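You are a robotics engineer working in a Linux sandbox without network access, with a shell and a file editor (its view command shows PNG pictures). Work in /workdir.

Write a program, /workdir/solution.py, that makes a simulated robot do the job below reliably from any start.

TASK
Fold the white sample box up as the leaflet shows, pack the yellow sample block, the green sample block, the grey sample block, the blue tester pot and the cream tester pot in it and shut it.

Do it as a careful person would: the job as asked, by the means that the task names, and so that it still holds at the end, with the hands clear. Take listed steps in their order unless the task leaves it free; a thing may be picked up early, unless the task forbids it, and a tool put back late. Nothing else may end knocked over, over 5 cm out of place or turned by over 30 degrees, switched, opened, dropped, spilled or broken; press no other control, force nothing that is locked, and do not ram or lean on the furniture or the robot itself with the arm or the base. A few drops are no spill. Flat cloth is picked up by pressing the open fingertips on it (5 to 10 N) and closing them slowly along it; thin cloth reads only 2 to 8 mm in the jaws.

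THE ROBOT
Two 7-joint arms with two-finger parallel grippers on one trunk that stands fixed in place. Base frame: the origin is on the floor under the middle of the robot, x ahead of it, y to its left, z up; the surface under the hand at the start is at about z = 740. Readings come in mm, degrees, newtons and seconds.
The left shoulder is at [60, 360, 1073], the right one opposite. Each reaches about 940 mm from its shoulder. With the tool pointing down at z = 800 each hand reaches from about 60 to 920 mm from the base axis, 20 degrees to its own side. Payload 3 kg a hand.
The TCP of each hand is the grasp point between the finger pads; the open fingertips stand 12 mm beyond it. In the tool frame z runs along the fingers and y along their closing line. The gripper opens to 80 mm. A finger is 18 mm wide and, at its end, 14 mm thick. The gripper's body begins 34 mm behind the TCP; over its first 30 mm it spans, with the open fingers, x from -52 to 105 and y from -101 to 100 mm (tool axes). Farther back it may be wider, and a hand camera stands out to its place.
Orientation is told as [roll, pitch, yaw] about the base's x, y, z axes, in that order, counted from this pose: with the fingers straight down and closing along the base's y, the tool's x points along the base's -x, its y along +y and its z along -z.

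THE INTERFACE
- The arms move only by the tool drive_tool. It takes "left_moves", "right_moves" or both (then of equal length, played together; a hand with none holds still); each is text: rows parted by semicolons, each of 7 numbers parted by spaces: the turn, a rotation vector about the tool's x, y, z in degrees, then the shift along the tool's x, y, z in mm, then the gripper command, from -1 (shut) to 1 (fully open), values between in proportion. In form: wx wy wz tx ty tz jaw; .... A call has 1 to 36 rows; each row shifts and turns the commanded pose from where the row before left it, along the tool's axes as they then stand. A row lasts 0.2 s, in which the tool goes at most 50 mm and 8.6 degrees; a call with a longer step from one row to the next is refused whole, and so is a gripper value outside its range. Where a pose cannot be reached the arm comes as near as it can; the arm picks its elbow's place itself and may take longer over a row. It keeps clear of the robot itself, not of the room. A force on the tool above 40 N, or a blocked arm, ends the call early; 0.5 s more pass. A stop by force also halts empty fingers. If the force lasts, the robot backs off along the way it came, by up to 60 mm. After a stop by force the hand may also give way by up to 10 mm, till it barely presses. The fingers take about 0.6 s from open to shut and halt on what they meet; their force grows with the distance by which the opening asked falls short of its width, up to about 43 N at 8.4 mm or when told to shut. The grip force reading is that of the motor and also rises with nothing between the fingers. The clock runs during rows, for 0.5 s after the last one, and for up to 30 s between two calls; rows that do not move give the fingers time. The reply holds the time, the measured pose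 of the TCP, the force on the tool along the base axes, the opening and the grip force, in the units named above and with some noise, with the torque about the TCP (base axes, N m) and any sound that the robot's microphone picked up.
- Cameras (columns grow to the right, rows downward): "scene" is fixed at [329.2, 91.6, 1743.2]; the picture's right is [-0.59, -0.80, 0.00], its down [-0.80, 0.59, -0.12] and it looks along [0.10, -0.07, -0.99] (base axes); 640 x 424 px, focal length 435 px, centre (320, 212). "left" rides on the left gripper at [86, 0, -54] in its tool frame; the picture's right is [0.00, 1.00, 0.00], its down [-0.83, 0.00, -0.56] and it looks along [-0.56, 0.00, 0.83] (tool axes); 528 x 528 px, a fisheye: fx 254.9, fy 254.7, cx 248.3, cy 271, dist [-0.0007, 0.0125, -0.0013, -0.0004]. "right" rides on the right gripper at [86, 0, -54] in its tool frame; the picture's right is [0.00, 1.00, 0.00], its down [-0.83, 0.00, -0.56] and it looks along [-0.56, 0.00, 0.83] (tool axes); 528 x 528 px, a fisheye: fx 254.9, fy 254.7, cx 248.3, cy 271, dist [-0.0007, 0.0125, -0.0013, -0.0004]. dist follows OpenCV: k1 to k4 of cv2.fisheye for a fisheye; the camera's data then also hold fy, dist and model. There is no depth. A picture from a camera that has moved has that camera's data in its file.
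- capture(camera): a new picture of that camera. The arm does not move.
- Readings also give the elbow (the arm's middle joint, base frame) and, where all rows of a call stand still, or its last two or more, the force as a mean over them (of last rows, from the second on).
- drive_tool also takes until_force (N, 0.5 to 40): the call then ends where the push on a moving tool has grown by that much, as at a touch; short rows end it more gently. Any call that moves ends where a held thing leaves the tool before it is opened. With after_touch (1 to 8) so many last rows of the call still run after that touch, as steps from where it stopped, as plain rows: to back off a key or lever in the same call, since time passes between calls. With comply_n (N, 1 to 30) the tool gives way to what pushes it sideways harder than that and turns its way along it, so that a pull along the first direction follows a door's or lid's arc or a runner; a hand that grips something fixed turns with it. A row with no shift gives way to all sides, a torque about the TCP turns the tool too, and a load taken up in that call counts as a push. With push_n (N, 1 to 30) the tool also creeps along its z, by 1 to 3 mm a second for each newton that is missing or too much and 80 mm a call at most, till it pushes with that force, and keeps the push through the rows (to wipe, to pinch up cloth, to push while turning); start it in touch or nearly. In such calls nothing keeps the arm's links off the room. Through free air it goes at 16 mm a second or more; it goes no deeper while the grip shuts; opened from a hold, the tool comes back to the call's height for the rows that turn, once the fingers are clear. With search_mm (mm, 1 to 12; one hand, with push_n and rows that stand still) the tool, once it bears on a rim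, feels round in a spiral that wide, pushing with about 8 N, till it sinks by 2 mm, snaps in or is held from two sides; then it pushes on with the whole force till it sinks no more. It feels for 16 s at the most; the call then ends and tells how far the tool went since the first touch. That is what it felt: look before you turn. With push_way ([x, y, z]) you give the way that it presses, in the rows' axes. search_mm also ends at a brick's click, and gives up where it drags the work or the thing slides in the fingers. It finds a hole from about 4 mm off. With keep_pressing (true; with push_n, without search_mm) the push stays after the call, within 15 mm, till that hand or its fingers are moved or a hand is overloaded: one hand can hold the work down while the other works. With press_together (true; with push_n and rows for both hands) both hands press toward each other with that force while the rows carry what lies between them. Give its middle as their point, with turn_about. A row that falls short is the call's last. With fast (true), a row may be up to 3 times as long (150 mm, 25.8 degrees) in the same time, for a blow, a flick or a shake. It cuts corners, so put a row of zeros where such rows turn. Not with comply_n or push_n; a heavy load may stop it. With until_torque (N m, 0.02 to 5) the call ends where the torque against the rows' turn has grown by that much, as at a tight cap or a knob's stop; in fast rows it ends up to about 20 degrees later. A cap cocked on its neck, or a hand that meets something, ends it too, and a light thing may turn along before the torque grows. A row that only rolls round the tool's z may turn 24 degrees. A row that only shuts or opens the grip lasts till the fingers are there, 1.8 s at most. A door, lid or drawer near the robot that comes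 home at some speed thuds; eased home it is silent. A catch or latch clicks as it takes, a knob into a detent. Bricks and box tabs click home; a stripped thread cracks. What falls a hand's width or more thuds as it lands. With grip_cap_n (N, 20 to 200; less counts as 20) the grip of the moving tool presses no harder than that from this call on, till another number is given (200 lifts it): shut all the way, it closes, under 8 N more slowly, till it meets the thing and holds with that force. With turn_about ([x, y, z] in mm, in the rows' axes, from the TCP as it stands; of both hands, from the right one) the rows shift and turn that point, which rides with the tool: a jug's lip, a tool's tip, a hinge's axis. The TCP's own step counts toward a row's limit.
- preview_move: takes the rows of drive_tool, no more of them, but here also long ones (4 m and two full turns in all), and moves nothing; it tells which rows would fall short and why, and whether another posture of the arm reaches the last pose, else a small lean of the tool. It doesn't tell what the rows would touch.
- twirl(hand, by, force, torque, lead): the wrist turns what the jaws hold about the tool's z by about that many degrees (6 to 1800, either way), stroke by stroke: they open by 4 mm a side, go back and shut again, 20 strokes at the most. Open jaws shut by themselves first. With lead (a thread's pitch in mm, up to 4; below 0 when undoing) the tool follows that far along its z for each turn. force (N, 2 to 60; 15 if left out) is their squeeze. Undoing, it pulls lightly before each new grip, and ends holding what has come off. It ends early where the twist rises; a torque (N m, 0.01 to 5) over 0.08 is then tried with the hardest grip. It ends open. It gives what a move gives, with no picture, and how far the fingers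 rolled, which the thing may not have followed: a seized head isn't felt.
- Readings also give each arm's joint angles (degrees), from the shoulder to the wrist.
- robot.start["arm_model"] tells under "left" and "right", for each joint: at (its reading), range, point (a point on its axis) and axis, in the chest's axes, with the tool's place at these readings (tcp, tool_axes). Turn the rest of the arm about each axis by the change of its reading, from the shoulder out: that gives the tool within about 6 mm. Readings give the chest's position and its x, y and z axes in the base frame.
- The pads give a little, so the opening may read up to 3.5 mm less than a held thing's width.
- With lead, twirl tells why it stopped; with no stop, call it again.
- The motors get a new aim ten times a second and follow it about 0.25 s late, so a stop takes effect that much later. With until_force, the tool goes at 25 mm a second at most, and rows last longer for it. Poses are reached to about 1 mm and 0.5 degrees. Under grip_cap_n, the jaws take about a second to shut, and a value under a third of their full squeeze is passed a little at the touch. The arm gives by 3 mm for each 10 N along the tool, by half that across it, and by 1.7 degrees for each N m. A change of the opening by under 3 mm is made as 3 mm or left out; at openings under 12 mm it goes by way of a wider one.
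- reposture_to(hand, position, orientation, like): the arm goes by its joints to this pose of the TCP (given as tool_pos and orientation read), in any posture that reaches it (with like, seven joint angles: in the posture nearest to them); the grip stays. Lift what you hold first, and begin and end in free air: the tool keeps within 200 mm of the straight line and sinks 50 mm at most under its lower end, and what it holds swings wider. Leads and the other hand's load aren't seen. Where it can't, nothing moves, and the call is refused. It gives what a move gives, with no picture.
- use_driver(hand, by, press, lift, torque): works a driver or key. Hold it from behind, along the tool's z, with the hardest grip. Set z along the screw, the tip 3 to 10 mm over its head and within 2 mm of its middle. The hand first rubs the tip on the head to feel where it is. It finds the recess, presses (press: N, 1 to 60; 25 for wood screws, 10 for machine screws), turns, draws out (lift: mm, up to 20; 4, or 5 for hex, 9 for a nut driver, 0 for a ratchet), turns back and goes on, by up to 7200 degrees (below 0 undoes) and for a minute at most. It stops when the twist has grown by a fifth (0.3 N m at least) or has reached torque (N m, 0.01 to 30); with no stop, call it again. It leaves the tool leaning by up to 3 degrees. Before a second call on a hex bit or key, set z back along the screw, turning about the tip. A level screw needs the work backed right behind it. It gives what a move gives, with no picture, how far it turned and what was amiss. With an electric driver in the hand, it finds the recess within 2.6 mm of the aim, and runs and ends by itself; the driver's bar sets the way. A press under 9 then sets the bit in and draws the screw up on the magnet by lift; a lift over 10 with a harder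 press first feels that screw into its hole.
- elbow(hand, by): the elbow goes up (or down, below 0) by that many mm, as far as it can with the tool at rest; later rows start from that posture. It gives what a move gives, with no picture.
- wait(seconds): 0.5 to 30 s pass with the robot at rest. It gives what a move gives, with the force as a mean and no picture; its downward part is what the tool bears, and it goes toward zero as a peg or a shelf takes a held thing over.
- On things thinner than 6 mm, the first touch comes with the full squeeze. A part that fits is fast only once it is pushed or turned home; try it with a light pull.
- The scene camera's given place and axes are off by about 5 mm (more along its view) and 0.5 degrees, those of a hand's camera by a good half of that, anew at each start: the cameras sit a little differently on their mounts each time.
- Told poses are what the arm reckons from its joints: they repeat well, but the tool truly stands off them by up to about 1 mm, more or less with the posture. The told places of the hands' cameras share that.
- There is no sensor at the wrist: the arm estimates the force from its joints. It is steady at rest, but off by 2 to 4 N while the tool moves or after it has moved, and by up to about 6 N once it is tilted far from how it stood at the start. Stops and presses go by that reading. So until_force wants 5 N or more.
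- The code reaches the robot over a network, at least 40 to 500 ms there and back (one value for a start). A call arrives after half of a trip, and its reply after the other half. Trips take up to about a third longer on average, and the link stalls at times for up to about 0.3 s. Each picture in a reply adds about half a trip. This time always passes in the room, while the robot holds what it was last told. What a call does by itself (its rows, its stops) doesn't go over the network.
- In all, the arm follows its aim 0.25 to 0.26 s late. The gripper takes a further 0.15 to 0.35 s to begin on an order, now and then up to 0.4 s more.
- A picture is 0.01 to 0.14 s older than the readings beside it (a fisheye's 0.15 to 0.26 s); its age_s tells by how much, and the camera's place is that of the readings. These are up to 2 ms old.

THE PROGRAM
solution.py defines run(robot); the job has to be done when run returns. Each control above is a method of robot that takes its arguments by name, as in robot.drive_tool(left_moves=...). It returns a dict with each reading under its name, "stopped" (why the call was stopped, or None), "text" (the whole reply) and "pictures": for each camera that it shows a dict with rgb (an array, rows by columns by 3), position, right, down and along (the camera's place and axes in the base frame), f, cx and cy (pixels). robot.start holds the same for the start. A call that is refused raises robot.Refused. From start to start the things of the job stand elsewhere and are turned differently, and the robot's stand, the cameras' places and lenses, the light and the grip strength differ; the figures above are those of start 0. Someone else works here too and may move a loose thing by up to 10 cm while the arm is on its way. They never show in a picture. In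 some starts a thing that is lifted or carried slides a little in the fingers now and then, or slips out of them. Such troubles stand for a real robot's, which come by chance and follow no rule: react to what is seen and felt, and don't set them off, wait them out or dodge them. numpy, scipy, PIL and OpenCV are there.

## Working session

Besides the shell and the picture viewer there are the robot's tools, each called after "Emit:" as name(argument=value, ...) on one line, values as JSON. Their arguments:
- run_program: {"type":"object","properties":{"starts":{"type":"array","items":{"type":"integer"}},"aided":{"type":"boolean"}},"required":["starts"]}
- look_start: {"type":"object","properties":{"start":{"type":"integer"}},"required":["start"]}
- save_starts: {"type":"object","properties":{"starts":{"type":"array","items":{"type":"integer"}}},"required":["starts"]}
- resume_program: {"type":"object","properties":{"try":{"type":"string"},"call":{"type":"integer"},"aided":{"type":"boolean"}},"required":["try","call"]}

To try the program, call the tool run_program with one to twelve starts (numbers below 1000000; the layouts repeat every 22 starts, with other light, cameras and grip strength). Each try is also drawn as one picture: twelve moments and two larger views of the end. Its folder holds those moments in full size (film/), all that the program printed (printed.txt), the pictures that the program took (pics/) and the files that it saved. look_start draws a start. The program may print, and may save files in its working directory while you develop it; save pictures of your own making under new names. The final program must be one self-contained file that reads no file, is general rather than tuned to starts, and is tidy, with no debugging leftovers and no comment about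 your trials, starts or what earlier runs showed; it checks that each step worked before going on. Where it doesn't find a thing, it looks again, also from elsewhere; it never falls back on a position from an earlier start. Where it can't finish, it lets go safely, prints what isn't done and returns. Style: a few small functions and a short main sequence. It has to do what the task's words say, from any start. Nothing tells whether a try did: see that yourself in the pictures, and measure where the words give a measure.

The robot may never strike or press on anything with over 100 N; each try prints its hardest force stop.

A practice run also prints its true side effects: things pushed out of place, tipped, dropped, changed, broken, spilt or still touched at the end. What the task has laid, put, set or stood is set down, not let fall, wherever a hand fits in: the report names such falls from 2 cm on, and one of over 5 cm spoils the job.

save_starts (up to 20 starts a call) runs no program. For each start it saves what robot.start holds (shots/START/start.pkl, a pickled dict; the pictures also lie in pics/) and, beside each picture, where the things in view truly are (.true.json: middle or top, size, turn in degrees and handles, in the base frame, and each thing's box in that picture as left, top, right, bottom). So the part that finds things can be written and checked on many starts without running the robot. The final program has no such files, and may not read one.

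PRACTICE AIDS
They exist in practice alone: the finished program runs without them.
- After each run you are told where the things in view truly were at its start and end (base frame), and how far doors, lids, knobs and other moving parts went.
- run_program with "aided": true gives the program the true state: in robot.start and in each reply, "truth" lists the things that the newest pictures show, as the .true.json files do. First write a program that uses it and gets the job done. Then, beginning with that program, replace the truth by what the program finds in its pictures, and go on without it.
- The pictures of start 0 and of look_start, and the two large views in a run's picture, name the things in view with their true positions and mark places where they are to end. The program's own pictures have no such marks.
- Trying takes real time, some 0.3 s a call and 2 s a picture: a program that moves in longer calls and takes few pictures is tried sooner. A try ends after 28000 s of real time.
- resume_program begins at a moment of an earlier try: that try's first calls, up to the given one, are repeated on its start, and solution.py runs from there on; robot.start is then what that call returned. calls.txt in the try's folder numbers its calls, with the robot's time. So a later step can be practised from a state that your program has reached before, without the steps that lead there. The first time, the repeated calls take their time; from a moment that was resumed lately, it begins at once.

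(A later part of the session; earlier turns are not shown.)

Emit:
run_program(starts=[10,18,20,3,8,9], aided=true)

```text
start 10: the program ran to its end; ended at 1680 s after 925 calls; force stops 1, the hardest at 40 N; side effects: none; picture: runs/091_start10/film.png
truly, at the start (base frame, mm): white sample box middle [376.0, -17.0, 741.0], turned -155.0 degrees; yellow sample block middle [672.0, 229.0, 749.0], turned 124.0 degrees; white sample box inside top [377.0, -18.0, 743.0], turned -155.0 degrees; green sample block middle [604.0, 63.0, 749.0], turned -100.0 degrees; grey sample block middle [632.0, -96.0, 749.0], turned 26.0 degrees; blue tester pot middle [638.0, -170.0, 749.0], turned -174.0 degrees; cream tester pot middle [632.0, -273.0, 749.0], turned -63.0 degrees; white sample box lid flap middle [502.0, -290.0, 741.0], turned to 0.0 degrees (shut 90.0, open 0.0); white sample box lid middle [462.0, -203.0, 741.0], turned to 0.0 degrees (shut 90.0, open 0.0); white sample box left lid wing middle [549.0, -166.0, 741.0], turned to 0.0 degrees (shut 90.0, open 0.0); white sample box right lid wing middle [377.0, -246.0, 741.0], turned to 0.0 degrees (shut 90.0, open 0.0); white sample box back wall middle [420.0, -112.0, 741.0], turned to -0.0 degrees (shut 90.0, open 0.0); white sample box left back ear middle [515.0, -68.0, 741.0], turned to 0.0 degrees (shut 90.0, open 0.0); white sample box right back ear middle [324.0, -156.0, 741.0], turned to 0.0 degrees (shut 90.0, open 0.0); sprayer pump barrel middle [804.0, 393.0, 815.0], turned -60.0 degrees; white sample box left front ear middle [427.0, 125.0, 741.0], turned to -0.0 degrees (shut 90.0, open 0.0)
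truly, at the end (base frame, mm): white sample box middle [458.0, 125.0, 741.0], turned 177.0 degrees; white sample box inside top [458.0, 124.0, 743.0], turned 177.0 degrees; white sample box wall top middle [462.0, 204.0, 789.0], turned to 89.2 degrees (shut 90.0, open 0.0); white sample box left front ear middle [514.0, 201.0, 765.0], turned to 89.6 degrees (shut 90.0, open 0.0); sprayer pump barrel middle [804.0, 393.0, 815.0], turned -60.0 degrees; white sample box front wall middle [462.0, 207.0, 765.0], turned to 89.4 degrees (shut 90.0, open 0.0); white sample box inner wall middle [461.0, 200.0, 765.0], turned to 90.0 degrees (shut 90.0, open 0.0); white sample box lid flap middle [461.0, 196.0, 765.0], turned to 85.5 degrees (shut 90.0, open 0.0); utility room door lever middle [866.0, -591.0, 1021.0], turned to -0.0 degrees (shut 0.0, open 40.0); white sample box left lid wing middle [535.0, 117.0, 768.0], turned to 88.7 degrees (shut 90.0, open 0.0); white sample box left side middle [539.0, 121.0, 765.0], turned to 89.6 degrees (shut 90.0, open 0.0); white sample box lid middle [457.0, 118.0, 786.0], turned to 94.1 degrees (shut 90.0, open 0.0); leaflet middle [803.0, -85.0, 873.0], turned -93.0 degrees; orange scrap tray middle [540.0, 480.0, 752.0], turned -90.0 degrees
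truly, parts that move: white sample box lid flap turns from 90 (shut) to 0 (open) degrees: 0 at the start, 0 to 123.2 on the way, 85.5 at the end; white sample box lid turns from 90 (shut) to 0 (open) degrees: 0 at the start, -0.4 to 94.1 on the way, 94.1 at the end; white sample box left lid wing turns from 90 (shut) to 0 (open) degrees: 0 at the start, 0 to 151.9 on the way, 88.7 at the end; white sample box right lid wing turns from 90 (shut) to 0 (open) degrees: 0 at the start, 0 to 154.7 on the way, 88.6 at the end; white sample box back wall turns from 90 (shut) to 0 (open) degrees: -0 at the start, -1.2 to 90.5 on the way, 87.4 at the end; white sample box left back ear turns from 90 (shut) to 0 (open) degrees: 0 at the start, -19.7 to 145.6 on the way, 89.4 at the end; white sample box right back ear turns from 90 (shut) to 0 (open) degrees: 0 at the start, -25.4 to 145.7 on the way, 89.4 at the end; white sample box left front ear turns from 90 (shut) to 0 (open) degrees: -0 at the start, -19.8 to 146.4 on the way, 89.6 at the end
0 Trouble: it found no way there; nothing moved
9 Trouble: the right arm was held up
18 END 924 lbe=86 lfe=90 rbe=86 rfe=90 rs=89 ls=89 fw=89 iw=90 wt=89 tilt=0 bw=40 lf=86 rlw=89 llw=89 l=94

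start 18: the program ran to its end; ended at 1562 s after 834 calls; force stops 0; side effects: none; picture: runs/091_start18/film.png
truly, at the start (base frame, mm): white sample box middle [427.0, -85.0, 741.0], turned -159.0 degrees; yellow sample block middle [581.0, 208.0, 749.0], turned -148.0 degrees; white sample box inside top [428.0, -86.0, 743.0], turned -159.0 degrees; green sample block middle [618.0, 45.0, 749.0], turned 162.0 degrees; grey sample block middle [636.0, -85.0, 749.0], turned -49.0 degrees; blue tester pot middle [648.0, -169.0, 749.0], turned -79.0 degrees; cream tester pot middle [660.0, -244.0, 749.0], turned -25.0 degrees; white sample box lid middle [499.0, -277.0, 741.0], turned to 0.0 degrees (shut 90.0, open 0.0); white sample box right lid wing middle [411.0, -313.0, 741.0], turned to 0.0 degrees (shut 90.0, open 0.0); white sample box left front ear middle [488.0, 53.0, 741.0], turned to -0.0 degrees (shut 90.0, open 0.0); white sample box back wall middle [464.0, -183.0, 741.0], turned to -0.0 degrees (shut 90.0, open 0.0); white sample box right back ear middle [366.0, -220.0, 741.0], turned to 0.0 degrees (shut 90.0, open 0.0); white sample box lid flap middle [533.0, -366.0, 741.0], turned to 0.0 degrees (shut 90.0, open 0.0); white sample box left lid wing middle [589.0, -246.0, 741.0], turned to 0.0 degrees (shut 90.0, open 0.0); white sample box left back ear middle [562.0, -146.0, 741.0], turned to 0.0 degrees (shut 90.0, open 0.0); white sample box inner wall middle [371.0, 64.0, 741.0], turned to 0.0 degrees (shut 90.0, open 0.0)
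truly, at the end (base frame, mm): white sample box middle [458.0, 124.0, 741.0], turned -174.0 degrees; white sample box inside top [458.0, 123.0, 743.0], turned -174.0 degrees; white sample box wall top middle [450.0, 203.0, 789.0], turned to 89.0 degrees (shut 90.0, open 0.0); orange scrap tray middle [590.0, 430.0, 752.0], turned -90.0 degrees; white sample box front wall middle [449.0, 206.0, 765.0], turned to 89.4 degrees (shut 90.0, open 0.0); white sample box left side middle [539.0, 133.0, 765.0], turned to 89.7 degrees (shut 90.0, open 0.0); white sample box inner wall middle [450.0, 199.0, 765.0], turned to 90.1 degrees (shut 90.0, open 0.0); white sample box left lid wing middle [535.0, 127.0, 767.0], turned to 88.4 degrees (shut 90.0, open 0.0); white sample box lid flap middle [450.0, 194.0, 763.0], turned to 84.6 degrees (shut 90.0, open 0.0); leaflet middle [845.0, -164.0, 873.0], turned -84.0 degrees; sprayer pump barrel middle [854.0, 343.0, 815.0], turned -60.0 degrees; white sample box lid middle [458.0, 117.0, 785.0], turned to 95.0 degrees (shut 90.0, open 0.0); brass gland middle [540.0, 620.0, 855.0], turned -90.0 degrees; blue packing ring middle [540.0, 620.0, 843.0], turned -90.0 degrees; worn piston seal middle [470.0, 470.0, 747.0], turned -90.0 degrees; leather packing ring middle [540.0, 620.0, 832.0], turned -90.0 degrees
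truly, parts that move: white sample box lid turns from 90 (shut) to 0 (open) degrees: 0 at the start, -0.4 to 95 on the way, 95 at the end; white sample box right lid wing turns from 90 (shut) to 0 (open) degrees: 0 at the start, 0 to 156.3 on the way, 88.3 at the end; white sample box left front ear turns from 90 (shut) to 0 (open) degrees: -0 at the start, -13.8 to 145.8 on the way, 89.6 at the end; white sample box back wall turns from 90 (shut) to 0 (open) degrees: -0 at the start, -1.8 to 90.5 on the way, 87.5 at the end; white sample box right back ear turns from 90 (shut) to 0 (open) degrees: 0 at the start, -24.2 to 145.1 on the way, 89.4 at the end; white sample box lid flap turns from 90 (shut) to 0 (open) degrees: 0 at the start, 0 to 121.5 on the way, 84.6 at the end; white sample box left lid wing turns from 90 (shut) to 0 (open) degrees: 0 at the start, 0 to 152.7 on the way, 88.4 at the end; white sample box left back ear turns from 90 (shut) to 0 (open) degrees: 0 at the start, -13.8 to 146.3 on the way, 89.4 at the end
18 END 834 rbe=85 rfe=90 rs=89 lfe=90 ls=89 lbe=87 fw=89 iw=90 wt=89 tilt=0 bw=41 lf=85 rlw=88 llw=88 l=95

start 20: the program ran to its end; ended at 2017 s after 1067 calls; force stops 0; side effects: none; picture: runs/091_start20/film.png
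truly, at the start (base frame, mm): white sample box middle [744.0, 167.0, 742.0], turned -10.0 degrees; yellow sample block middle [533.0, 152.0, 749.0], turned 63.0 degrees; white sample box inside top [744.0, 168.0, 743.0], turned -10.0 degrees; green sample block middle [572.0, 378.0, 749.0], turned 165.0 degrees; grey sample block middle [531.0, -108.0, 749.0], turned 29.0 degrees; blue tester pot middle [504.0, 32.0, 749.0], turned 66.0 degrees; cream tester pot middle [535.0, 237.0, 749.0], turned -178.0 degrees; leaflet middle [351.0, 144.0, 873.0], turned 93.0 degrees; white sample box left back ear middle [658.0, 288.0, 742.0], turned to -0.0 degrees (shut 90.0, open 0.0); sprayer pump barrel middle [346.0, -343.0, 815.0], turned 120.0 degrees; white sample box left side middle [640.0, 184.0, 742.0], turned to -0.0 degrees (shut 90.0, open 0.0); white sample box left front ear middle [622.0, 78.0, 742.0], turned to 0.0 degrees (shut 90.0, open 0.0); white sample box left lid wing middle [685.0, 388.0, 741.0], turned to 0.0 degrees (shut 90.0, open 0.0); white sample box inner wall middle [717.0, 10.0, 742.0], turned to 0.0 degrees (shut 90.0, open 0.0); white sample box wall top middle [721.0, 36.0, 742.0], turned to 0.0 degrees (shut 90.0, open 0.0); white sample box front wall middle [726.0, 63.0, 742.0], turned to 0.0 degrees (shut 90.0, open 0.0)
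truly, at the end (base frame, mm): white sample box inside top [649.0, -123.0, 743.0], turned 2.0 degrees; white sample box wall top middle [652.0, -203.0, 789.0], turned to 88.0 degrees (shut 90.0, open 0.0); white sample box front wall middle [652.0, -207.0, 765.0], turned to 89.4 degrees (shut 90.0, open 0.0); white sample box inner wall middle [652.0, -200.0, 766.0], turned to 91.1 degrees (shut 90.0, open 0.0); white sample box lid flap middle [652.0, -195.0, 763.0], turned to 85.2 degrees (shut 90.0, open 0.0); white sample box lid middle [649.0, -118.0, 785.0], turned to 94.6 degrees (shut 90.0, open 0.0); white sample box right lid wing middle [727.0, -118.0, 767.0], turned to 87.8 degrees (shut 90.0, open 0.0); white sample box right side middle [731.0, -122.0, 765.0], turned to 89.6 degrees (shut 90.0, open 0.0); orange scrap tray middle [610.0, -430.0, 752.0], turned 90.0 degrees; white sample box left lid wing middle [572.0, -123.0, 767.0], turned to 87.8 degrees (shut 90.0, open 0.0); worn piston seal middle [730.0, -470.0, 747.0], turned 90.0 degrees; white sample box left side middle [568.0, -128.0, 765.0], turned to 89.9 degrees (shut 90.0, open 0.0); brass gland middle [660.0, -620.0, 855.0], turned 90.0 degrees; blue packing ring middle [660.0, -620.0, 843.0], turned 90.0 degrees; leather packing ring middle [660.0, -620.0, 832.0], turned 90.0 degrees; blue packing ring middle [660.0, -620.0, 821.0], turned 90.0 degrees
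truly, parts that move: white sample box left back ear turns from 90 (shut) to 0 (open) degrees: -0 at the start, -26 to 146.2 on the way, 89.4 at the end; white sample box left side turns from 90 (shut) to 0 (open) degrees: -0 at the start, -0 to 145.4 on the way, 89.9 at the end; white sample box left front ear turns from 90 (shut) to 0 (open) degrees: 0 at the start, -26.1 to 146.1 on the way, 89.6 at the end; white sample box left lid wing turns from 90 (shut) to 0 (open) degrees: 0 at the start, 0 to 155 on the way, 87.8 at the end; white sample box inner wall turns from 90 (shut) to 0 (open) degrees: 0 at the start, -1.3 to 109 on the way, 91.1 at the end; white sample box wall top turns from 90 (shut) to 0 (open) degrees: 0 at the start, -0.3 to 97.5 on the way, 88 at the end; white sample box front wall turns from 90 (shut) to 0 (open) degrees: 0 at the start, -1.2 to 90.5 on the way, 89.4 at the end; white sample box back wall turns from 90 (shut) to 0 (open) degrees: -0.1 at the start, -1.2 to 90.5 on the way, 87.9 at the end
17 Trouble: the left arm was held up
18 END 1067 lfe=90 lbe=87 ls=91 rfe=90 rs=89 rbe=85 fw=89 iw=91 wt=88 tilt=0 bw=37 lf=85 llw=88 rlw=88 l=95

start 3: the program ran to its end; ended at 1846 s after 901 calls; force stops 1, the hardest at 40 N; side effects: none; picture: runs/091_start3/film.png
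truly, at the start (base frame, mm): white sample box middle [486.0, 22.0, 741.0], turned 144.0 degrees; yellow sample block middle [742.0, 110.0, 749.0], turned -97.0 degrees; white sample box inside top [485.0, 21.0, 743.0], turned 144.0 degrees; green sample block middle [730.0, 204.0, 749.0], turned 152.0 degrees; grey sample block middle [719.0, -5.0, 749.0], turned -111.0 degrees; blue tester pot middle [659.0, -102.0, 749.0], turned -121.0 degrees; cream tester pot middle [739.0, -187.0, 749.0], turned 41.0 degrees; white sample box right front ear middle [463.0, 171.0, 741.0], turned to -0.0 degrees (shut 90.0, open 0.0); white sample box inner wall middle [578.0, 151.0, 741.0], turned to -0.0 degrees (shut 90.0, open 0.0); white sample box wall top middle [563.0, 129.0, 741.0], turned to -0.0 degrees (shut 90.0, open 0.0); white sample box front wall middle [547.0, 108.0, 741.0], turned to -0.0 degrees (shut 90.0, open 0.0); white sample box left lid wing middle [441.0, -203.0, 741.0], turned to 0.0 degrees (shut 90.0, open 0.0); white sample box left back ear middle [510.0, -124.0, 741.0], turned to 0.0 degrees (shut 90.0, open 0.0); white sample box right side middle [400.0, 83.0, 741.0], turned to 0.0 degrees (shut 90.0, open 0.0); white sample box left front ear middle [634.0, 48.0, 741.0], turned to -0.0 degrees (shut 90.0, open 0.0); white sample box left side middle [571.0, -39.0, 741.0], turned to -0.0 degrees (shut 90.0, open 0.0)
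truly, at the end (base frame, mm): white sample box inside top [471.0, 134.0, 743.0], turned -176.0 degrees; white sample box wall top middle [465.0, 214.0, 789.0], turned to 90.1 degrees (shut 90.0, open 0.0); white sample box front wall middle [465.0, 218.0, 765.0], turned to 89.4 degrees (shut 90.0, open 0.0); white sample box inner wall middle [465.0, 210.0, 765.0], turned to 89.0 degrees (shut 90.0, open 0.0); white sample box left side middle [552.0, 142.0, 765.0], turned to 89.6 degrees (shut 90.0, open 0.0); white sample box left lid wing middle [548.0, 137.0, 767.0], turned to 88.3 degrees (shut 90.0, open 0.0); white sample box lid flap middle [466.0, 206.0, 763.0], turned to 84.8 degrees (shut 90.0, open 0.0); white sample box lid middle [471.0, 129.0, 785.0], turned to 94.9 degrees (shut 90.0, open 0.0); orange scrap tray middle [640.0, 480.0, 752.0], turned -90.0 degrees; worn piston seal middle [520.0, 520.0, 747.0], turned -90.0 degrees
truly, parts that move: white sample box right front ear turns from 90 (shut) to 0 (open) degrees: -0 at the start, -23.1 to 145.8 on the way, 89.6 at the end; white sample box inner wall turns from 90 (shut) to 0 (open) degrees: -0 at the start, -0.9 to 106.5 on the way, 89 at the end; white sample box wall top turns from 90 (shut) to 0 (open) degrees: -0 at the start, -0.3 to 97.6 on the way, 90.1 at the end; white sample box front wall turns from 90 (shut) to 0 (open) degrees: -0 at the start, -0.1 to 90.6 on the way, 89.4 at the end; white sample box left lid wing turns from 90 (shut) to 0 (open) degrees: 0 at the start, 0 to 151.2 on the way, 88.3 at the end; white sample box left back ear turns from 90 (shut) to 0 (open) degrees: 0 at the start, -11.8 to 146.5 on the way, 89.4 at the end; white sample box right side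 turns from 90 (shut) to 0 (open) degrees: 0 at the start, 0 to 144.3 on the way, 89.9 at the end; white sample box left front ear turns from 90 (shut) to 0 (open) degrees: -0 at the start, -11.8 to 146.3 on the way, 89.6 at the end
18 Trouble: the right arm was held up
18 END 901 rfe=90 rbe=86 rs=89 lfe=90 ls=89 lbe=86 fw=89 iw=89 wt=90 tilt=0 bw=40 lf=85 rlw=89 llw=88 l=95

start 8: the program ran to its end; ended at 1631 s after 869 calls; force stops 0; side effects: none; picture: runs/091_start8/film.png
truly, at the start (base frame, mm): white sample box middle [487.0, -58.0, 741.0], turned 142.0 degrees; yellow sample block middle [636.0, 175.0, 749.0], turned 97.0 degrees; white sample box inside top [486.0, -59.0, 743.0], turned 142.0 degrees; green sample block middle [730.0, 164.0, 749.0], turned 76.0 degrees; grey sample block middle [748.0, 33.0, 749.0], turned -86.0 degrees; blue tester pot middle [732.0, -163.0, 749.0], turned 167.0 degrees; cream tester pot middle [602.0, -266.0, 749.0], turned -86.0 degrees; white sample box right front ear middle [472.0, 91.0, 741.0], turned to -0.0 degrees (shut 90.0, open 0.0); white sample box inner wall middle [586.0, 66.0, 741.0], turned to -0.0 degrees (shut 90.0, open 0.0); white sample box wall top middle [569.0, 46.0, 741.0], turned to -0.0 degrees (shut 90.0, open 0.0); white sample box left back ear middle [504.0, -205.0, 741.0], turned to 0.0 degrees (shut 90.0, open 0.0); white sample box front wall middle [553.0, 25.0, 741.0], turned to -0.0 degrees (shut 90.0, open 0.0); white sample box left lid wing middle [432.0, -280.0, 741.0], turned to 0.0 degrees (shut 90.0, open 0.0); white sample box left side middle [570.0, -123.0, 741.0], turned to -0.0 degrees (shut 90.0, open 0.0); white sample box right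 side middle [405.0, 7.0, 741.0], turned to 0.0 degrees (shut 90.0, open 0.0); white sample box left front ear middle [636.0, -39.0, 741.0], turned to -0.0 degrees (shut 90.0, open 0.0)
truly, at the end (base frame, mm): white sample box inside top [486.0, 126.0, 743.0], turned -180.0 degrees; white sample box wall top middle [486.0, 207.0, 789.0], turned to 87.5 degrees (shut 90.0, open 0.0); white sample box front wall middle [486.0, 210.0, 765.0], turned to 89.4 degrees (shut 90.0, open 0.0); white sample box inner wall middle [486.0, 203.0, 766.0], turned to 91.7 degrees (shut 90.0, open 0.0); white sample box lid flap middle [486.0, 198.0, 763.0], turned to 85.1 degrees (shut 90.0, open 0.0); white sample box left side middle [568.0, 128.0, 765.0], turned to 89.6 degrees (shut 90.0, open 0.0); white sample box lid middle [486.0, 121.0, 785.0], turned to 94.6 degrees (shut 90.0, open 0.0); white sample box left lid wing middle [563.0, 124.0, 767.0], turned to 88.8 degrees (shut 90.0, open 0.0); orange scrap tray middle [640.0, 480.0, 752.0], turned -90.0 degrees; white sample box right lid wing middle [408.0, 123.0, 767.0], turned to 88.1 degrees (shut 90.0, open 0.0); white sample box right side middle [404.0, 128.0, 765.0], turned to 90.1 degrees (shut 90.0, open 0.0); worn piston seal middle [520.0, 520.0, 747.0], turned -90.0 degrees
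truly, parts that move: white sample box right front ear turns from 90 (shut) to 0 (open) degrees: -0 at the start, -25.5 to 145.8 on the way, 89.6 at the end; white sample box inner wall turns from 90 (shut) to 0 (open) degrees: -0 at the start, -1.3 to 106.5 on the way, 91.7 at the end; white sample box wall top turns from 90 (shut) to 0 (open) degrees: -0 at the start, -0.2 to 97.9 on the way, 87.5 at the end; white sample box left back ear turns from 90 (shut) to 0 (open) degrees: 0 at the start, -14 to 145.9 on the way, 89.4 at the end; white sample box front wall turns from 90 (shut) to 0 (open) degrees: -0 at the start, -1.5 to 90.6 on the way, 89.4 at the end; white sample box left lid wing turns from 90 (shut) to 0 (open) degrees: 0 at the start, 0 to 152.1 on the way, 88.8 at the end; white sample box left side turns from 90 (shut) to 0 (open) degrees: -0 at the start, -0 to 141.2 on the way, 89.6 at the end; white sample box right side turns from 90 (shut) to 0 (open) degrees: 0 at the start, 0 to 145.2 on the way, 90.1 at the end
18 END 869 rfe=90 rbe=87 rs=89 lfe=90 ls=89 lbe=85 fw=89 iw=93 wt=88 tilt=0 bw=40 lf=85 rlw=88 llw=89 l=95

start 9: the program ran to its end; ended at 1873 s after 907 calls; force stops 0; side effects: none; picture: runs/091_start9/film.png
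truly, at the start (base frame, mm): white sample box middle [386.0, 73.0, 742.0], turned -13.0 degrees; yellow sample block middle [600.0, 171.0, 749.0], turned 6.0 degrees; white sample box inside top [387.0, 75.0, 743.0], turned -13.0 degrees; green sample block middle [632.0, 78.0, 749.0], turned 136.0 degrees; grey sample block middle [586.0, -35.0, 749.0], turned -114.0 degrees; blue tester pot middle [586.0, -149.0, 749.0], turned -2.0 degrees; cream tester pot middle [474.0, -211.0, 749.0], turned 113.0 degrees; white sample box right lid wing middle [526.0, 254.0, 741.0], turned to 0.0 degrees (shut 90.0, open 0.0); sprayer pump barrel middle [804.0, 393.0, 815.0], turned -60.0 degrees; white sample box lid flap middle [455.0, 366.0, 741.0], turned to -0.0 degrees (shut 90.0, open 0.0); white sample box lid middle [433.0, 273.0, 741.0], turned to 0.1 degrees (shut 90.0, open 0.0); orange scrap tray middle [540.0, 480.0, 752.0], turned -90.0 degrees; white sample box right back ear middle [512.0, 151.0, 742.0], turned to -0.0 degrees (shut 90.0, open 0.0); white sample box right front ear middle [464.0, -55.0, 742.0], turned to 0.0 degrees (shut 90.0, open 0.0); white sample box back wall middle [410.0, 176.0, 742.0], turned to -0.1 degrees (shut 90.0, open 0.0); leaflet middle [799.0, 65.0, 873.0], turned -85.0 degrees
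truly, at the end (base frame, mm): white sample box inside top [459.0, -115.0, 743.0], turned 5.0 degrees; white sample box wall top middle [466.0, -195.0, 789.0], turned to 88.8 degrees (shut 90.0, open 0.0); sprayer pump barrel middle [804.0, 393.0, 815.0], turned -60.0 degrees; white sample box front wall middle [466.0, -198.0, 765.0], turned to 89.4 degrees (shut 90.0, open 0.0); white sample box inner wall middle [465.0, -191.0, 765.0], turned to 90.3 degrees (shut 90.0, open 0.0); white sample box lid flap middle [465.0, -186.0, 763.0], turned to 84.9 degrees (shut 90.0, open 0.0); utility room door lever middle [866.0, -591.0, 1021.0], turned to -0.0 degrees (shut 0.0, open 40.0); white sample box right side middle [540.0, -109.0, 765.0], turned to 89.6 degrees (shut 90.0, open 0.0); white sample box right lid wing middle [535.0, -105.0, 767.0], turned to 88.4 degrees (shut 90.0, open 0.0); white sample box lid middle [458.0, -110.0, 785.0], turned to 94.8 degrees (shut 90.0, open 0.0); orange scrap tray middle [540.0, 480.0, 752.0], turned -90.0 degrees; leaflet middle [799.0, 65.0, 873.0], turned -85.0 degrees
truly, parts that move: white sample box right lid wing turns from 90 (shut) to 0 (open) degrees: 0 at the start, 0 to 153.4 on the way, 88.4 at the end; white sample box lid flap turns from 90 (shut) to 0 (open) degrees: -0 at the start, -0 to 116.3 on the way, 84.9 at the end; white sample box lid turns from 90 (shut) to 0 (open) degrees: 0.1 at the start, -0.4 to 94.8 on the way, 94.8 at the end; white sample box right back ear turns from 90 (shut) to 0 (open) degrees: -0 at the start, -17.6 to 145.6 on the way, 89.4 at the end; white sample box right front ear turns from 90 (shut) to 0 (open) degrees: 0 at the start, -17.6 to 146.1 on the way, 89.6 at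 the end; white sample box back wall turns from 90 (shut) to 0 (open) degrees: -0.1 at the start, -1.2 to 90.5 on the way, 87.7 at the end; white sample box left lid wing turns from 90 (shut) to 0 (open) degrees: 0 at the start, 0 to 156.9 on the way, 88.5 at the end; utility room door lever turns from 0 (shut) to 40 (open) degrees: -0 at the start, -0 to -0 on the way, -0 at the end
1 Trouble: the grey sample block was not grasped
18 END 907 lbe=86 lfe=90 ls=89 rbe=85 rfe=90 rs=89 fw=89 iw=90 wt=89 tilt=0 bw=40 llw=88 lf=85 rlw=88 l=95
```

```bash
cd /workdir
cp -r src bak/src_ctx13; for s in 10 18 20 3 8 9; do echo "== $s"; grep -E "move B|!!|Trouble|heard|slot" runs/091_start$s/log.txt | cut -c1-190; done
```

```text
== 10
Trouble: it found no way there; nothing moved
  move B50.3 [-77.1  16.4] w 17.8 fw=89.4 wt=80.2 iw=85.6 ls=88.7 rs=88.8 lfe=89.8 rfe=89.6 tab(-63.5 4.5) clicks 0
  move B50.3 [-76.8  10. ] w 17.6 fw=90.5 wt=74.8 iw=92.9 ls=88.6 rs=88.6 lfe=90.6 rfe=90.5 tab(-65.1 4.4) clicks 0
    >> call 428 ['heard: click, click']
  move B50.3 [-76.7   4.6] w 9.5 fw=89.6 wt=82.8 iw=97.7 ls=88.8 lfe=89.6 rfe=89.6 tab(-75.4 2.6) clicks 2
  move B50.3 [-76.1   3.7] w 14.6 fw=90.6 wt=88.6 iw=90.5 ls=89.2 rs=89.2 lfe=90.6 rfe=90.6 tab(-74.2 1.8) clicks 2
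  move B50.3 [-76.3   3.7] w 14.6 fw=90.6 wt=88.8 iw=90.3 ls=89.2 rs=89.2 rfe=90.2 tab(-74.2 1.8) clicks 2
    !! call 533 ['overbend:994', 'g:1344'] stopped in row 3 (right hand): the force on the tool passed its limit  [] [152, -66, -116, 124, -82, 56, -4] [-47, 54, 58, 140, -84, 35, -10]
Trouble: the right arm was held up
== 18
  move B50.8 [-78.1  15.6] w 18.7 fw=89.7 wt=82.4 iw=81.6 ls=88.9 rs=88.9 lfe=89.7 rfe=89.6 tab(-62.0 4.5) clicks 0
  move B50.8 [-77.2  10.1] w 19.5 fw=90.5 wt=78.6 iw=86.5 ls=88.8 rs=88.8 lfe=90.1 rfe=90.0 tab(-62.9 4.4) clicks 0
    >> call 401 ['heard: click, click']
  move B50.8 [-78.3   4.5] w 9.4 fw=89.6 wt=81.9 iw=98.6 ls=88.8 lfe=89.6 rfe=89.6 tab(-75.4 2.7) clicks 2
  move B50.8 [-77.    3.7] w 14.4 fw=90.6 wt=88.5 iw=90.6 ls=89.2 rs=89.2 lfe=90.6 rfe=90.5 tab(-74.2 1.8) clicks 2
  move B50.8 [-77.3   3.8] w 14.4 fw=90.6 wt=88.6 iw=90.5 ls=89.2 rs=89.2 rfe=90.3 tab(-74.2 1.8) clicks 2
== 20
    !! call 451 ['roll_front:1105', 'g:1344'] stopped in row 3 (right hand): the held thing left the tool; the comma [] [6, 41, 20, 106, -18, 35, -50] [-17, 68, 54, 87, -61, 58, -129]
    !! call 452 ['roll_front:1105', 'g:1344'] stopped in row 3 (right hand): the held thing left the tool; the comma [] [6, 41, 20, 106, -18, 35, -50] [-16, 68, 53, 86, -61, 58, -129]
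  move B46.0 [-77.7  15. ] w 19.2 fw=89.3 wt=83.3 iw=80.8 ls=89.8 rs=88.8 lfe=89.6 rfe=89.7 tab(-62.1 4.5) clicks 0
  move B46.0 [-77.4  10.1] w 19.5 fw=89.9 wt=79.8 iw=85.4 ls=89.0 rs=88.8 lfe=89.6 rfe=89.8 tab(-63.0 4.5) clicks 0
  move B46.0 [-79.6   6. ] w 10.7 fw=89.8 wt=69.8 iw=108.3 rs=88.3 lfe=89.6 rfe=89.6 tab(-73.8 4.0) clicks 0
  move B46.0 [-77.6   6. ] w 14.3 fw=89.8 wt=70.2 iw=108.0 rs=88.3 lfe=89.6 rfe=89.6 tab(-73.8 4.0) clicks 0
    >> call 479 ['heard: click, click']
  move B46.0 [-76.3   4.3] w 9.6 fw=89.7 wt=86.1 iw=94.4 rs=89.0 lfe=89.6 rfe=89.6 tab(-75.3 2.2) clicks 2
  move B46.0 [-76.7   3.9] w 13.5 fw=90.5 wt=87.4 iw=91.7 rs=89.1 lfe=90.0 rfe=90.2 tab(-74.2 1.9) clicks 2
  move B46.0 [-76.1   4.2] w 13.5 fw=90.5 wt=88.0 iw=91.1 ls=91.0 rs=89.2 lfe=90.0 rfe=90.2 tab(-74.2 1.9) clicks 2
    !! call 945 ['take:683', 'g:1344'] stopped in row 2 (left hand): the arm was blocked; the commanded pose  [] [-19, 26, 15, 133, -17, 24, -185] [-55, 41, 83, 90, -40, 85, 30]
Trouble: the left arm was held up
== 3
  move B48.8 [-77.6  16.3] w 18.9 fw=89.3 wt=82.3 iw=82.4 ls=88.8 rs=88.8 lfe=89.6 rfe=89.6 tab(-62.6 4.5) clicks 0
  move B48.8 [-77.5   6.2] w 17.4 fw=88.9 wt=75.5 iw=94.4 ls=88.3 rs=88.3 lfe=89.5 rfe=89.5 tab(-66.9 4.4) clicks 0
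    >> call 401 ['heard: click, click']
  move B48.8 [-76.9   5.7] w 9.3 fw=89.7 wt=80.4 iw=100.0 ls=88.8 rs=88.8 lfe=89.6 rfe=89.6 tab(-75.3 2.8) clicks 2
  move B48.8 [-76.4   4.6] w 14.4 fw=90.6 wt=88.4 iw=90.7 ls=89.2 rs=89.2 lfe=90.4 rfe=90.4 tab(-74.2 1.8) clicks 2
  move B48.8 [-75.7   4.7] w 14.4 fw=90.6 wt=88.5 iw=90.6 ls=89.2 rs=89.2 rfe=90.2 tab(-74.2 1.8) clicks 2
    !! call 841 ['shut:1211', 'g:1344'] stopped in row 24 (left hand): the force on the tool passed its limit  [] [-42, 29, 57, 151, 32, 6, -108] [-20, 44, 62, 124, -45, 29, -24]
Trouble: the right arm was held up
== 8
  move B49.4 [-78.4  15.7] w 19.8 fw=89.3 wt=85.3 iw=77.8 ls=88.9 rs=89.0 lfe=89.6 rfe=89.6 tab(-61.3 4.5) clicks 0
  move B49.4 [-78.9   5.2] w 20.2 fw=89.1 wt=79.6 iw=87.1 ls=88.6 rs=88.6 lfe=89.5 rfe=89.5 tab(-64.2 4.4) clicks 0
  move B49.4 [-78.1   5.6] w 17.3 fw=88.9 wt=75.8 iw=94.0 ls=88.3 lfe=89.5 rfe=89.5 tab(-66.8 4.3) clicks 0
  move B49.4 [-78.    5.8] w 16.9 fw=89.0 wt=74.6 iw=95.9 ls=88.3 lfe=89.6 rfe=89.5 tab(-67.4 4.3) clicks 0
  move B49.4 [-78.1   5.9] w 15.1 fw=89.1 wt=72.7 iw=99.6 ls=88.3 lfe=89.5 rfe=89.5 tab(-68.9 4.3) clicks 0
    >> call 422 ['heard: click, click']
  move B49.4 [-76.9   4.5] w 14.4 fw=90.5 wt=85.4 iw=93.7 ls=89.0 lfe=90.7 rfe=90.7 tab(-74.2 2.2) clicks 2
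  move B49.4 [-77.5   4.4] w 14.4 fw=90.5 wt=86.2 iw=92.9 ls=89.1 rs=89.1 lfe=90.5 rfe=90.5 tab(-74.2 2.1) clicks 2
== 9
Trouble: the grey sample block was not grasped
  move B50.7 [-77.9  15.2] w 20.0 fw=89.6 wt=84.4 iw=78.7 ls=89.1 rs=89.0 lfe=89.6 rfe=89.6 tab(-61.3 4.5) clicks 0
  move B50.7 [-77.8   8.5] w 19.1 fw=90.5 wt=76.7 iw=89.6 ls=88.7 rs=88.7 lfe=90.0 rfe=90.5 tab(-63.9 4.4) clicks 0
    >> call 408 ['heard: click, click']
  move B50.7 [-78.2   4.7] w 9.4 fw=89.6 wt=82.7 iw=97.8 rs=88.8 lfe=89.6 rfe=89.6 tab(-75.4 2.6) clicks 2
  move B50.7 [-76.   4.] w 14.5 fw=90.6 wt=88.7 iw=90.4 rs=89.2 lfe=90.6 rfe=90.6 tab(-74.2 1.8) clicks 2
  move B50.7 [-75.8   3.8] w 14.5 fw=90.5 wt=88.8 iw=90.3 rs=89.2 lfe=90.3 rfe=90.3 tab(-74.2 1.8) clicks 2
```

View /workdir/runs/091_start3/film.png

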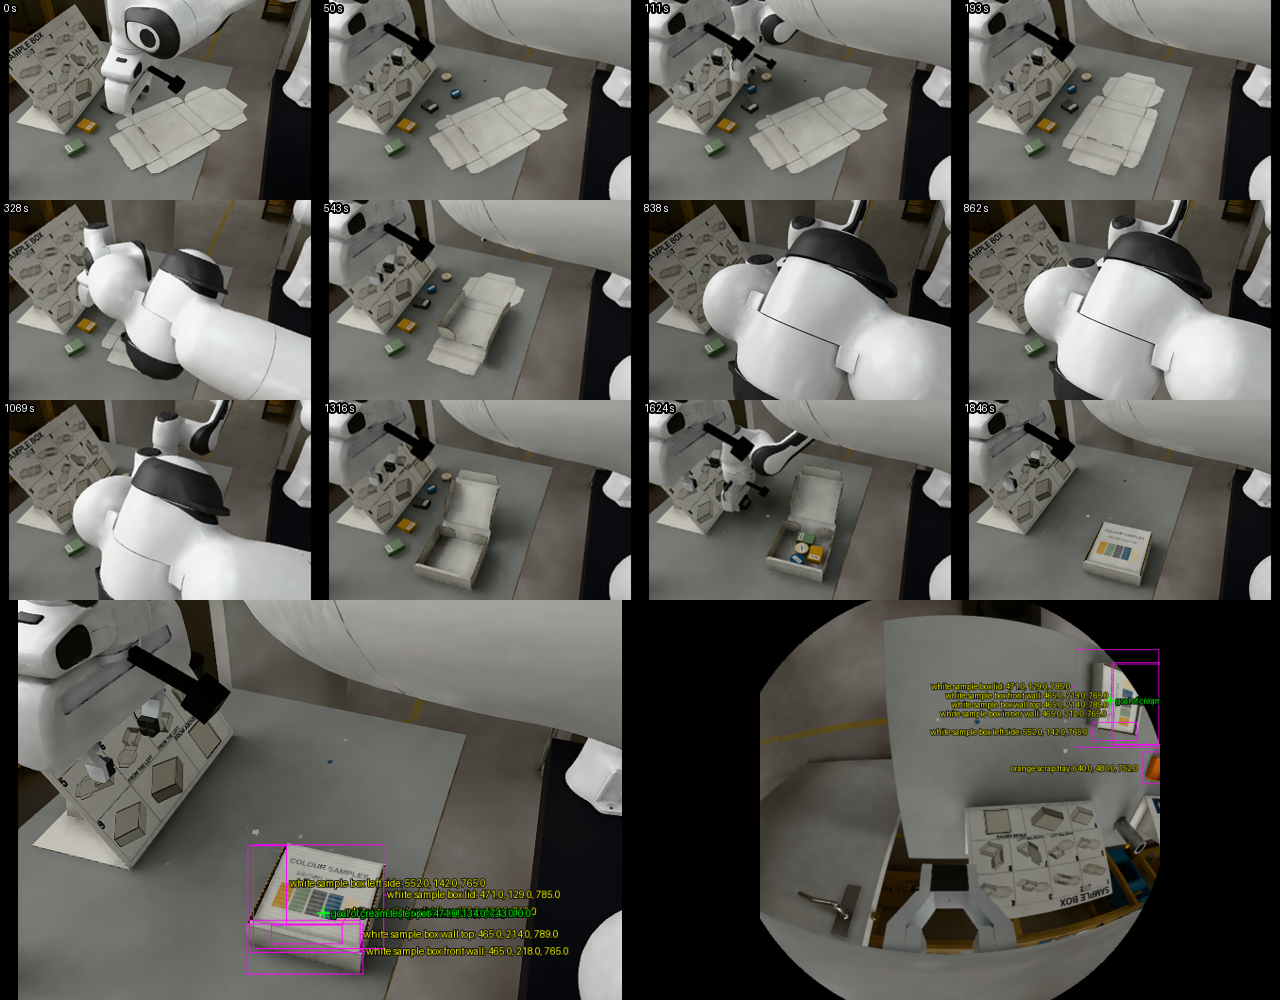

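```bash
cd /workdir && sed -n '994p;683p;1211p' runs/091_start3/solution.py; echo; ./pq 91 10 526 535; echo; ./pq 91 20 940 947;  grep -E "^94[45]" runs/091_start20/replies.txt | cut -c1-400; echo; ./pq 91 3 834 850; grep -E "^841" runs/091_start3/replies.txt | cut -c1-400
```

```text
    arm.move(above(seen.grasp(turn), 60), above(seen.grasp(turn), 24), jaw=item.width(turn) + 14)
    arm.move(*way[1:], step=8)
    back.move(*map(lid, range(30, 132, 4)), step=15)


945 take:683 B(-112.2 497.9 40.7) w68.9 f[-2 -1 -2] stopped in row 2 (left hand): the arm was blocked; the commanded pose is now the measured one

841 shut:1211 F(0.7 -71.8 53.7) w69.6 f[-1 1 -2] B(0.8 50.2 133.2) w0.0 f[1 0 -1] stopped in row 24 (left hand): the force on the tool passed its limit at 40 N (the readings are from after the stop); the commanded pose is now the measured one
```

```bash
cd /workdir && awk '/^== 17/,/^== 18/' runs/091_start20/log.txt | cut -c1-200; awk '/^== 18/,0' runs/091_start3/log.txt | cut -c1-200; awk '/^== 9/,/^== 10/' runs/091_start10/log.txt | cut -c1-200;  awk '/^== 1 /,/^== 2/' runs/091_start9/log.txt | cut -c1-200; cat pv
```

```text
== 17 pack a sample t=1772 cpu=234
    call 938 box [ 706.6 -118.4    2.5] 8:0.85 120:0.85 (-0.4 2.6 -0.5)
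    !! call 945 ['take:683', 'g:1344'] stopped in row 2 (left hand): the arm was blocked; the commanded pose  [] [-19, 26, 15, 133, -17, 24, -185] [-55, 41, 83, 90, -40, 85, 30]
Trouble: the left arm was held up
    call 954 box [ 706.8 -118.8    2.8] 4:0.00 4:0.94 104:0.00 104:0.94 8:0.87 120:0.87 (-0.2 2.2 -0.2)
    took green sample block left 39.5 green(1.9 0.6 0.4)
    call 976 box [ 706.6 -118.4    2.8] 4:0.00 4:0.94 104:0.00 104:0.94 8:0.86 120:0.86 (-0.4 2.6 -0.2)
    took green sample block right 54.6 green(-2.0 1.1 0.1)
    call 999 box [ 706.8 -118.6    2.8] 4:0.00 4:0.79 104:0.08 104:0.79 8:0.85 120:0.85 (-0.2 2.4 -0.2)
== 18 shut the lid t=1892 cpu=251
== 18 shut the lid t=1693 cpu=195
    call 829 box [471.6 121.5   3.8] 8:0.86 120:0.86 (1.6 0.5 -0.2)
    !! call 841 ['shut:1211', 'g:1344'] stopped in row 24 (left hand): the force on the tool passed its limit  [] [-42, 29, 57, 151, 32, 6, -108] [-20, 44, 62, 124, -45, 29, -24]
Trouble: the right arm was held up
    call 853 box [472.  132.6   4. ] 4:0.97 4:0.28 104:0.97 104:0.28 8:0.84 120:0.85 (2.0 0.6 -0.0) l=8 wt=90
 iw=89 l=95 lf=85
END 901 rfe=90 rbe=86 rs=89 lfe=90 ls=89 lbe=86 fw=89 iw=89 wt=90 tilt=0 bw=40 lf=85 rlw=89 llw=88 l=95
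== 9 fold the flap in t=958 cpu=120
    call 510 box [459.4 175.   -2.1] 4:0.05 8:0.71 120:0.71 (0.4 20.0 -0.1)
    scoop 0.2 0.1 4.5 -0.5
    !! call 533 ['overbend:994', 'g:1344'] stopped in row 3 (right hand): the force on the tool passed its limit  [] [152, -66, -116, 124, -82, 56, -4] [-47, 54, 58, 140, -84, 35, -10]
Trouble: the right arm was held up
    call 548 box [460.2 176.4  -2.2] 4:0.27 4:0.68 104:0.27 104:0.68 8:0.62 120:0.62 8:0.32 120:0.43 8:0.05 120:0.26 (1.2 21.3 -0.2) bw=40
    scoop 0.3 -1.0 4.9 -3.1
    call 588 box [459.6 175.2  -2. ] 4:0.27 4:0.65 104:0.27 104:0.65 8:0.71 120:0.71 (0.6 20.2 -0.0)
== 10 fold a wing in t=1086 cpu=137
== 1 fold a side up t=69 cpu=8
    call 44 box [386.8  72.8 -13.1] 8:0.49 120:0.49 (0.8 -0.2 -0.1)
Trouble: the grey sample block was not grasped
    call 62 box [387.1  73.  -12.9] 4:0.09 4:0.45 104:0.10 104:0.45 8:0.50 120:0.49 (1.1 0.0 0.1)
    took blue tester pot right 40.7 blue(-1.4 -0.1 4.6)
    call 84 box [386.9  72.2 -12.9] 4:0.18 4:0.45 104:0.18 104:0.45 8:0.49 120:0.49 (0.9 -0.8 0.1)
    took cream tester pot right 40.7 cream(-1.2 0.0 77.4)
    call 106 box [386.6  72.9 -13.1] 4:0.05 4:0.45 104:0.05 104:0.45 8:0.50 120:0.50 (0.6 -0.1 -0.1)
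    call 125 box [436.9 -26.8   0.7] 4:0.25 4:0.25 104:0.25 104:0.25 8:0.36 120:0.64 (-0.1 -0.8 -0.3)
    scoop 0.1 -2.0 5.7 -1.7
== 2 fold a side up t=344 cpu=53
#!/usr/bin/env python3
"""pv RUN START call1 call2 .. -> /tmp/a.png (top 380 rows of the picture captured at or just before each call)"""
import sys,glob
from PIL import Image
d=glob.glob('/workdir/runs/%03d_start%s'%(int(sys.argv[1]),sys.argv[2]))[0]
caps=[int(l.split()[0]) for l in open(d+'/calls.txt') if 'capture' in l]
pics=[f for f in sorted(glob.glob(d+'/pics/*.png'),key=lambda f:int(f.split('/')[-1].split('_')[0]))][::-1][:len(caps)][::-1]
caps=caps[-len(pics):]
fs=[[f for c,f in zip(caps,pics) if c<=int(n)][-1] for n in sys.argv[3:]]; print(*[f.split('/')[-1] for f in fs])
W=Image.new('RGB',(528*len(fs),380))
for i,f in enumerate(fs): W.paste(Image.open(f).convert('RGB'),(528*i,0))
W.save('/tmp/a.png')
```

```bash
cd /workdir && cat pq; grep -E "^(52[6-9]|53[0-6]) " runs/091_start10/replies.txt | cut -c1-170; echo; grep -E "^(93[5-9]|94[0-8]) " runs/091_start20/replies.txt | cut -c1-150; echo; grep -E "^(83[0-9]|84[0-5]) " runs/091_start3/replies.txt | cut -c1-150; grep -E "^(4[5-9]|5[0-5]) " runs/091_start9/replies.txt | cut -c1-150; grep -n "grey" runs/091_start9/states.txt | head -2 | cut -c1-500
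```

```text
#!/bin/bash
# pq RUN START FROM TO : compact log of steps FROM..TO
./pr $1 $2 | awk -v a=$3 -v b=$4 '/^==/{p=($2>=a&&$2<=b)} p' | sed -E 's/  +/ /g; s/ (4|104):[-0-9.]+//g; s/ 8:[-0-9.]+//g; s/ call / /; s/ sample block| tester pot//; s/\[ /[/' | cut -c1-${W:-170}
526 scoop:966 F(0.1 147.5 3.0) w80.0 f[-3 -8 28] B(-9.5 340.8 2.1) w0.0 f[2 2 7] 
527 scoop:969 F(0.1 147.5 3.0) w80.0 f[-2 -8 28] B(-9.1 334.5 2.2) w0.0 f[0 11 7] 
528 scoop:969 F(0.1 147.5 3.0) w80.0 f[-2 -8 28] B(-9.1 334.3 2.2) w0.0 f[-1 14 8] 
529 scoop:984 F(0.1 147.5 3.0) w80.0 f[-3 -8 27] B(-9.3 323.0 28.9) w0.0 f[0 7 4] 
530 scoop:986 F(0.1 147.5 3.0) w80.0 f[-3 -8 28] B(-9.4 342.3 34.3) w0.0 f[0 -2 1] 
531 settle:298 F(0.1 147.5 3.0) w80.0 f[-3 -8 27] B(-9.3 342.1 34.2) w0.0 f[0 -2 1] 
532 overbend:993 F(0.1 147.5 3.0) w80.0 f[-3 -8 28] B(-0.3 337.1 2.2) w0.0 f[3 -1 1] 
533 overbend:994 F(0.1 147.4 3.3) w80.0 f[-1 0 2] B(-1.1 330.0 1.8) w3.9 f[2 -1 1] stopped in row 3 (right hand): the force on the tool passed its limit at 40 N (the read
534 settle:298 F(0.1 147.5 3.3) w80.0 f[-2 -1 2] B(-1.0 330.0 1.6) w0.0 f[2 -1 1] 
535 rise:349 F(0.1 148.1 117.7) w80.0 f[0 -1 -1] B(-1.0 330.0 1.6) w0.0 f[2 -2 0] 
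536 settle:298 F(0.1 148.2 117.2) w80.0 f[0 -1 -2] B(-1.0 330.0 1.6) w0.0 f[1 -1 1] 

935 settle:298 
937 settle:298 
939 go:417 B(-112.3 502.5 198.4) w46.3 f[-1 -2 -2] 
940 approach:427 B(-112.5 502.0 102.7) w80.1 f[0 -1 -1] 
941 settle:298 B(-112.6 502.0 102.8) w80.1 f[0 1 0] 
943 settle:298 B(-112.6 502.0 102.8) w80.1 f[0 1 0] 
945 take:683 B(-112.2 497.9 40.7) w68.9 f[-2 -1 -2] stopped in row 2 (left hand): the arm was blocked; the commanded pose is now the measured one
946 settle:298 B(-112.2 497.6 41.0) w68.9 f[0 -1 -2] 
947 rise:349 B(-111.7 496.8 117.9) w68.9 f[0 -1 -1] 
948 settle:298 B(-111.8 497.1 118.0) w68.9 f[0 -1 -1] 

830 go:417 F(-0.4 -148.8 199.9) w61.5 f[-2 1 -2] 
831 approach:427 F(0.7 -122.7 150.2) w69.6 f[-2 0 -1] 
832 settle:298 F(0.4 -122.3 150.0) w69.6 f[-2 1 0] 
834 settle:298 F(0.4 -122.3 149.9) w69.6 f[-2 1 -1] 
836 shut:1208 F(-0.4 -71.9 61.5) w69.6 f[-3 2 -1] 
837 shut:1208 F(0.5 -72.4 54.9) w69.6 f[-2 1 0] stopped in row 6 (left hand): the force on the tool changed by as much as was asked; the commanded pos
838 shut:1208 F(0.6 -71.4 54.7) w69.3 f[-3 -2 9] 
839 go:417 F(0.6 -71.4 54.7) w69.3 f[-2 -1 10] B(0.7 340.1 190.2) w46.5 f[0 1 0] 
840 shut:1210 F(0.5 -71.3 54.6) w69.3 f[-3 -2 12] B(-0.4 260.7 62.9) w5.1 f[1 0 1] 
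841 shut:1211 F(0.7 -71.8 53.7) w69.6 f[-1 1 -2] B(0.8 50.2 133.2) w0.0 f[1 0 -1] stopped in row 24 (left hand): the force on the tool passed its limi
842 settle:298 F(0.9 -71.2 54.5) w69.6 f[-2 1 0] B(0.3 50.4 133.5) w0.0 f[0 0 -1] 
843 rise:349 F(0.8 -71.1 54.4) w69.6 f[-2 1 -1] B(0.4 75.1 198.1) w0.0 f[0 -1 -1] 
844 go:417 F(0.7 -71.0 54.5) w69.6 f[-3 1 0] 
845 settle:298 F(0.8 -71.0 54.5) w69.6 f[-3 1 0] 
45 go:417 F(217.2 -57.9 198.2) w80.0 f[-1 -1 3] 
46 approach:427 F(216.1 -58.2 102.1) w80.0 f[-2 -1 4] 
47 settle:298 F(216.4 -58.3 102.6) w80.0 f[-2 -1 3] 
49 settle:298 F(216.4 -58.3 102.6) w80.0 f[-2 -1 3] 
51 take:683 F(217.0 -57.7 31.9) w69.0 f[-2 -1 2] 
52 take:684 F(217.2 -58.1 8.1) w69.0 f[-2 -2 3] 
53 take:686 F(217.3 -58.1 8.2) w0.0 f[-2 -3 3] 
54 settle:298 F(217.3 -58.1 8.2) w0.0 f[-2 -3 3] 
55 rise:349 F(217.4 -58.3 118.0) w0.0 f[-2 -1 1] 
3:STATE 2 {"call": 164, "leaflet": [702.69, 57.44, -85.0, 1], "end": 436.0, "box": [440.2, -27.75, 0.67, 1], "upright": false, "packed": {}, "clicks": 0, "items": {"yellow sample block": [598.76, 170.74, 5.83], "green sample block": [629.94, 77.99, 134.17], "grey sample block": [639.14, 3.8, 248.86], "blue tester pot": [670.14, -138.42, -15.13], "cream tester pot": [617.42, -214.4, 9.39]}, "mounts": [[-0.19, -0.45, 1.12, -0.56, -0.48, 0.62], [1.08, 1.16, 5.19, 1.78, -0.37, -1.59]]}
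4:STATE 3 {"call": 211, "leaflet": [702.69, 57.44, -85.0, 1], "end": 436.0, "box": [437.77, -32.3, 0.98, 1], "upright": false, "packed": {}, "clicks": 0, "items": {"yellow sample block": [598.95, 170.92, 5.05], "green sample block": [629.71, 78.21, 135.34], "grey sample block": [639.45, 3.59, 248.41], "blue tester pot": [670.14, -138.61, 9.39], "cream tester pot": [617.04, -214.58, 0.0]}, "mounts": [[-0.19, -0.45, 1.12, -0.56, -0.48, 0.62], [1.08, 1.16, 5.19, 1.78, -0.37, -1.59]]}
```

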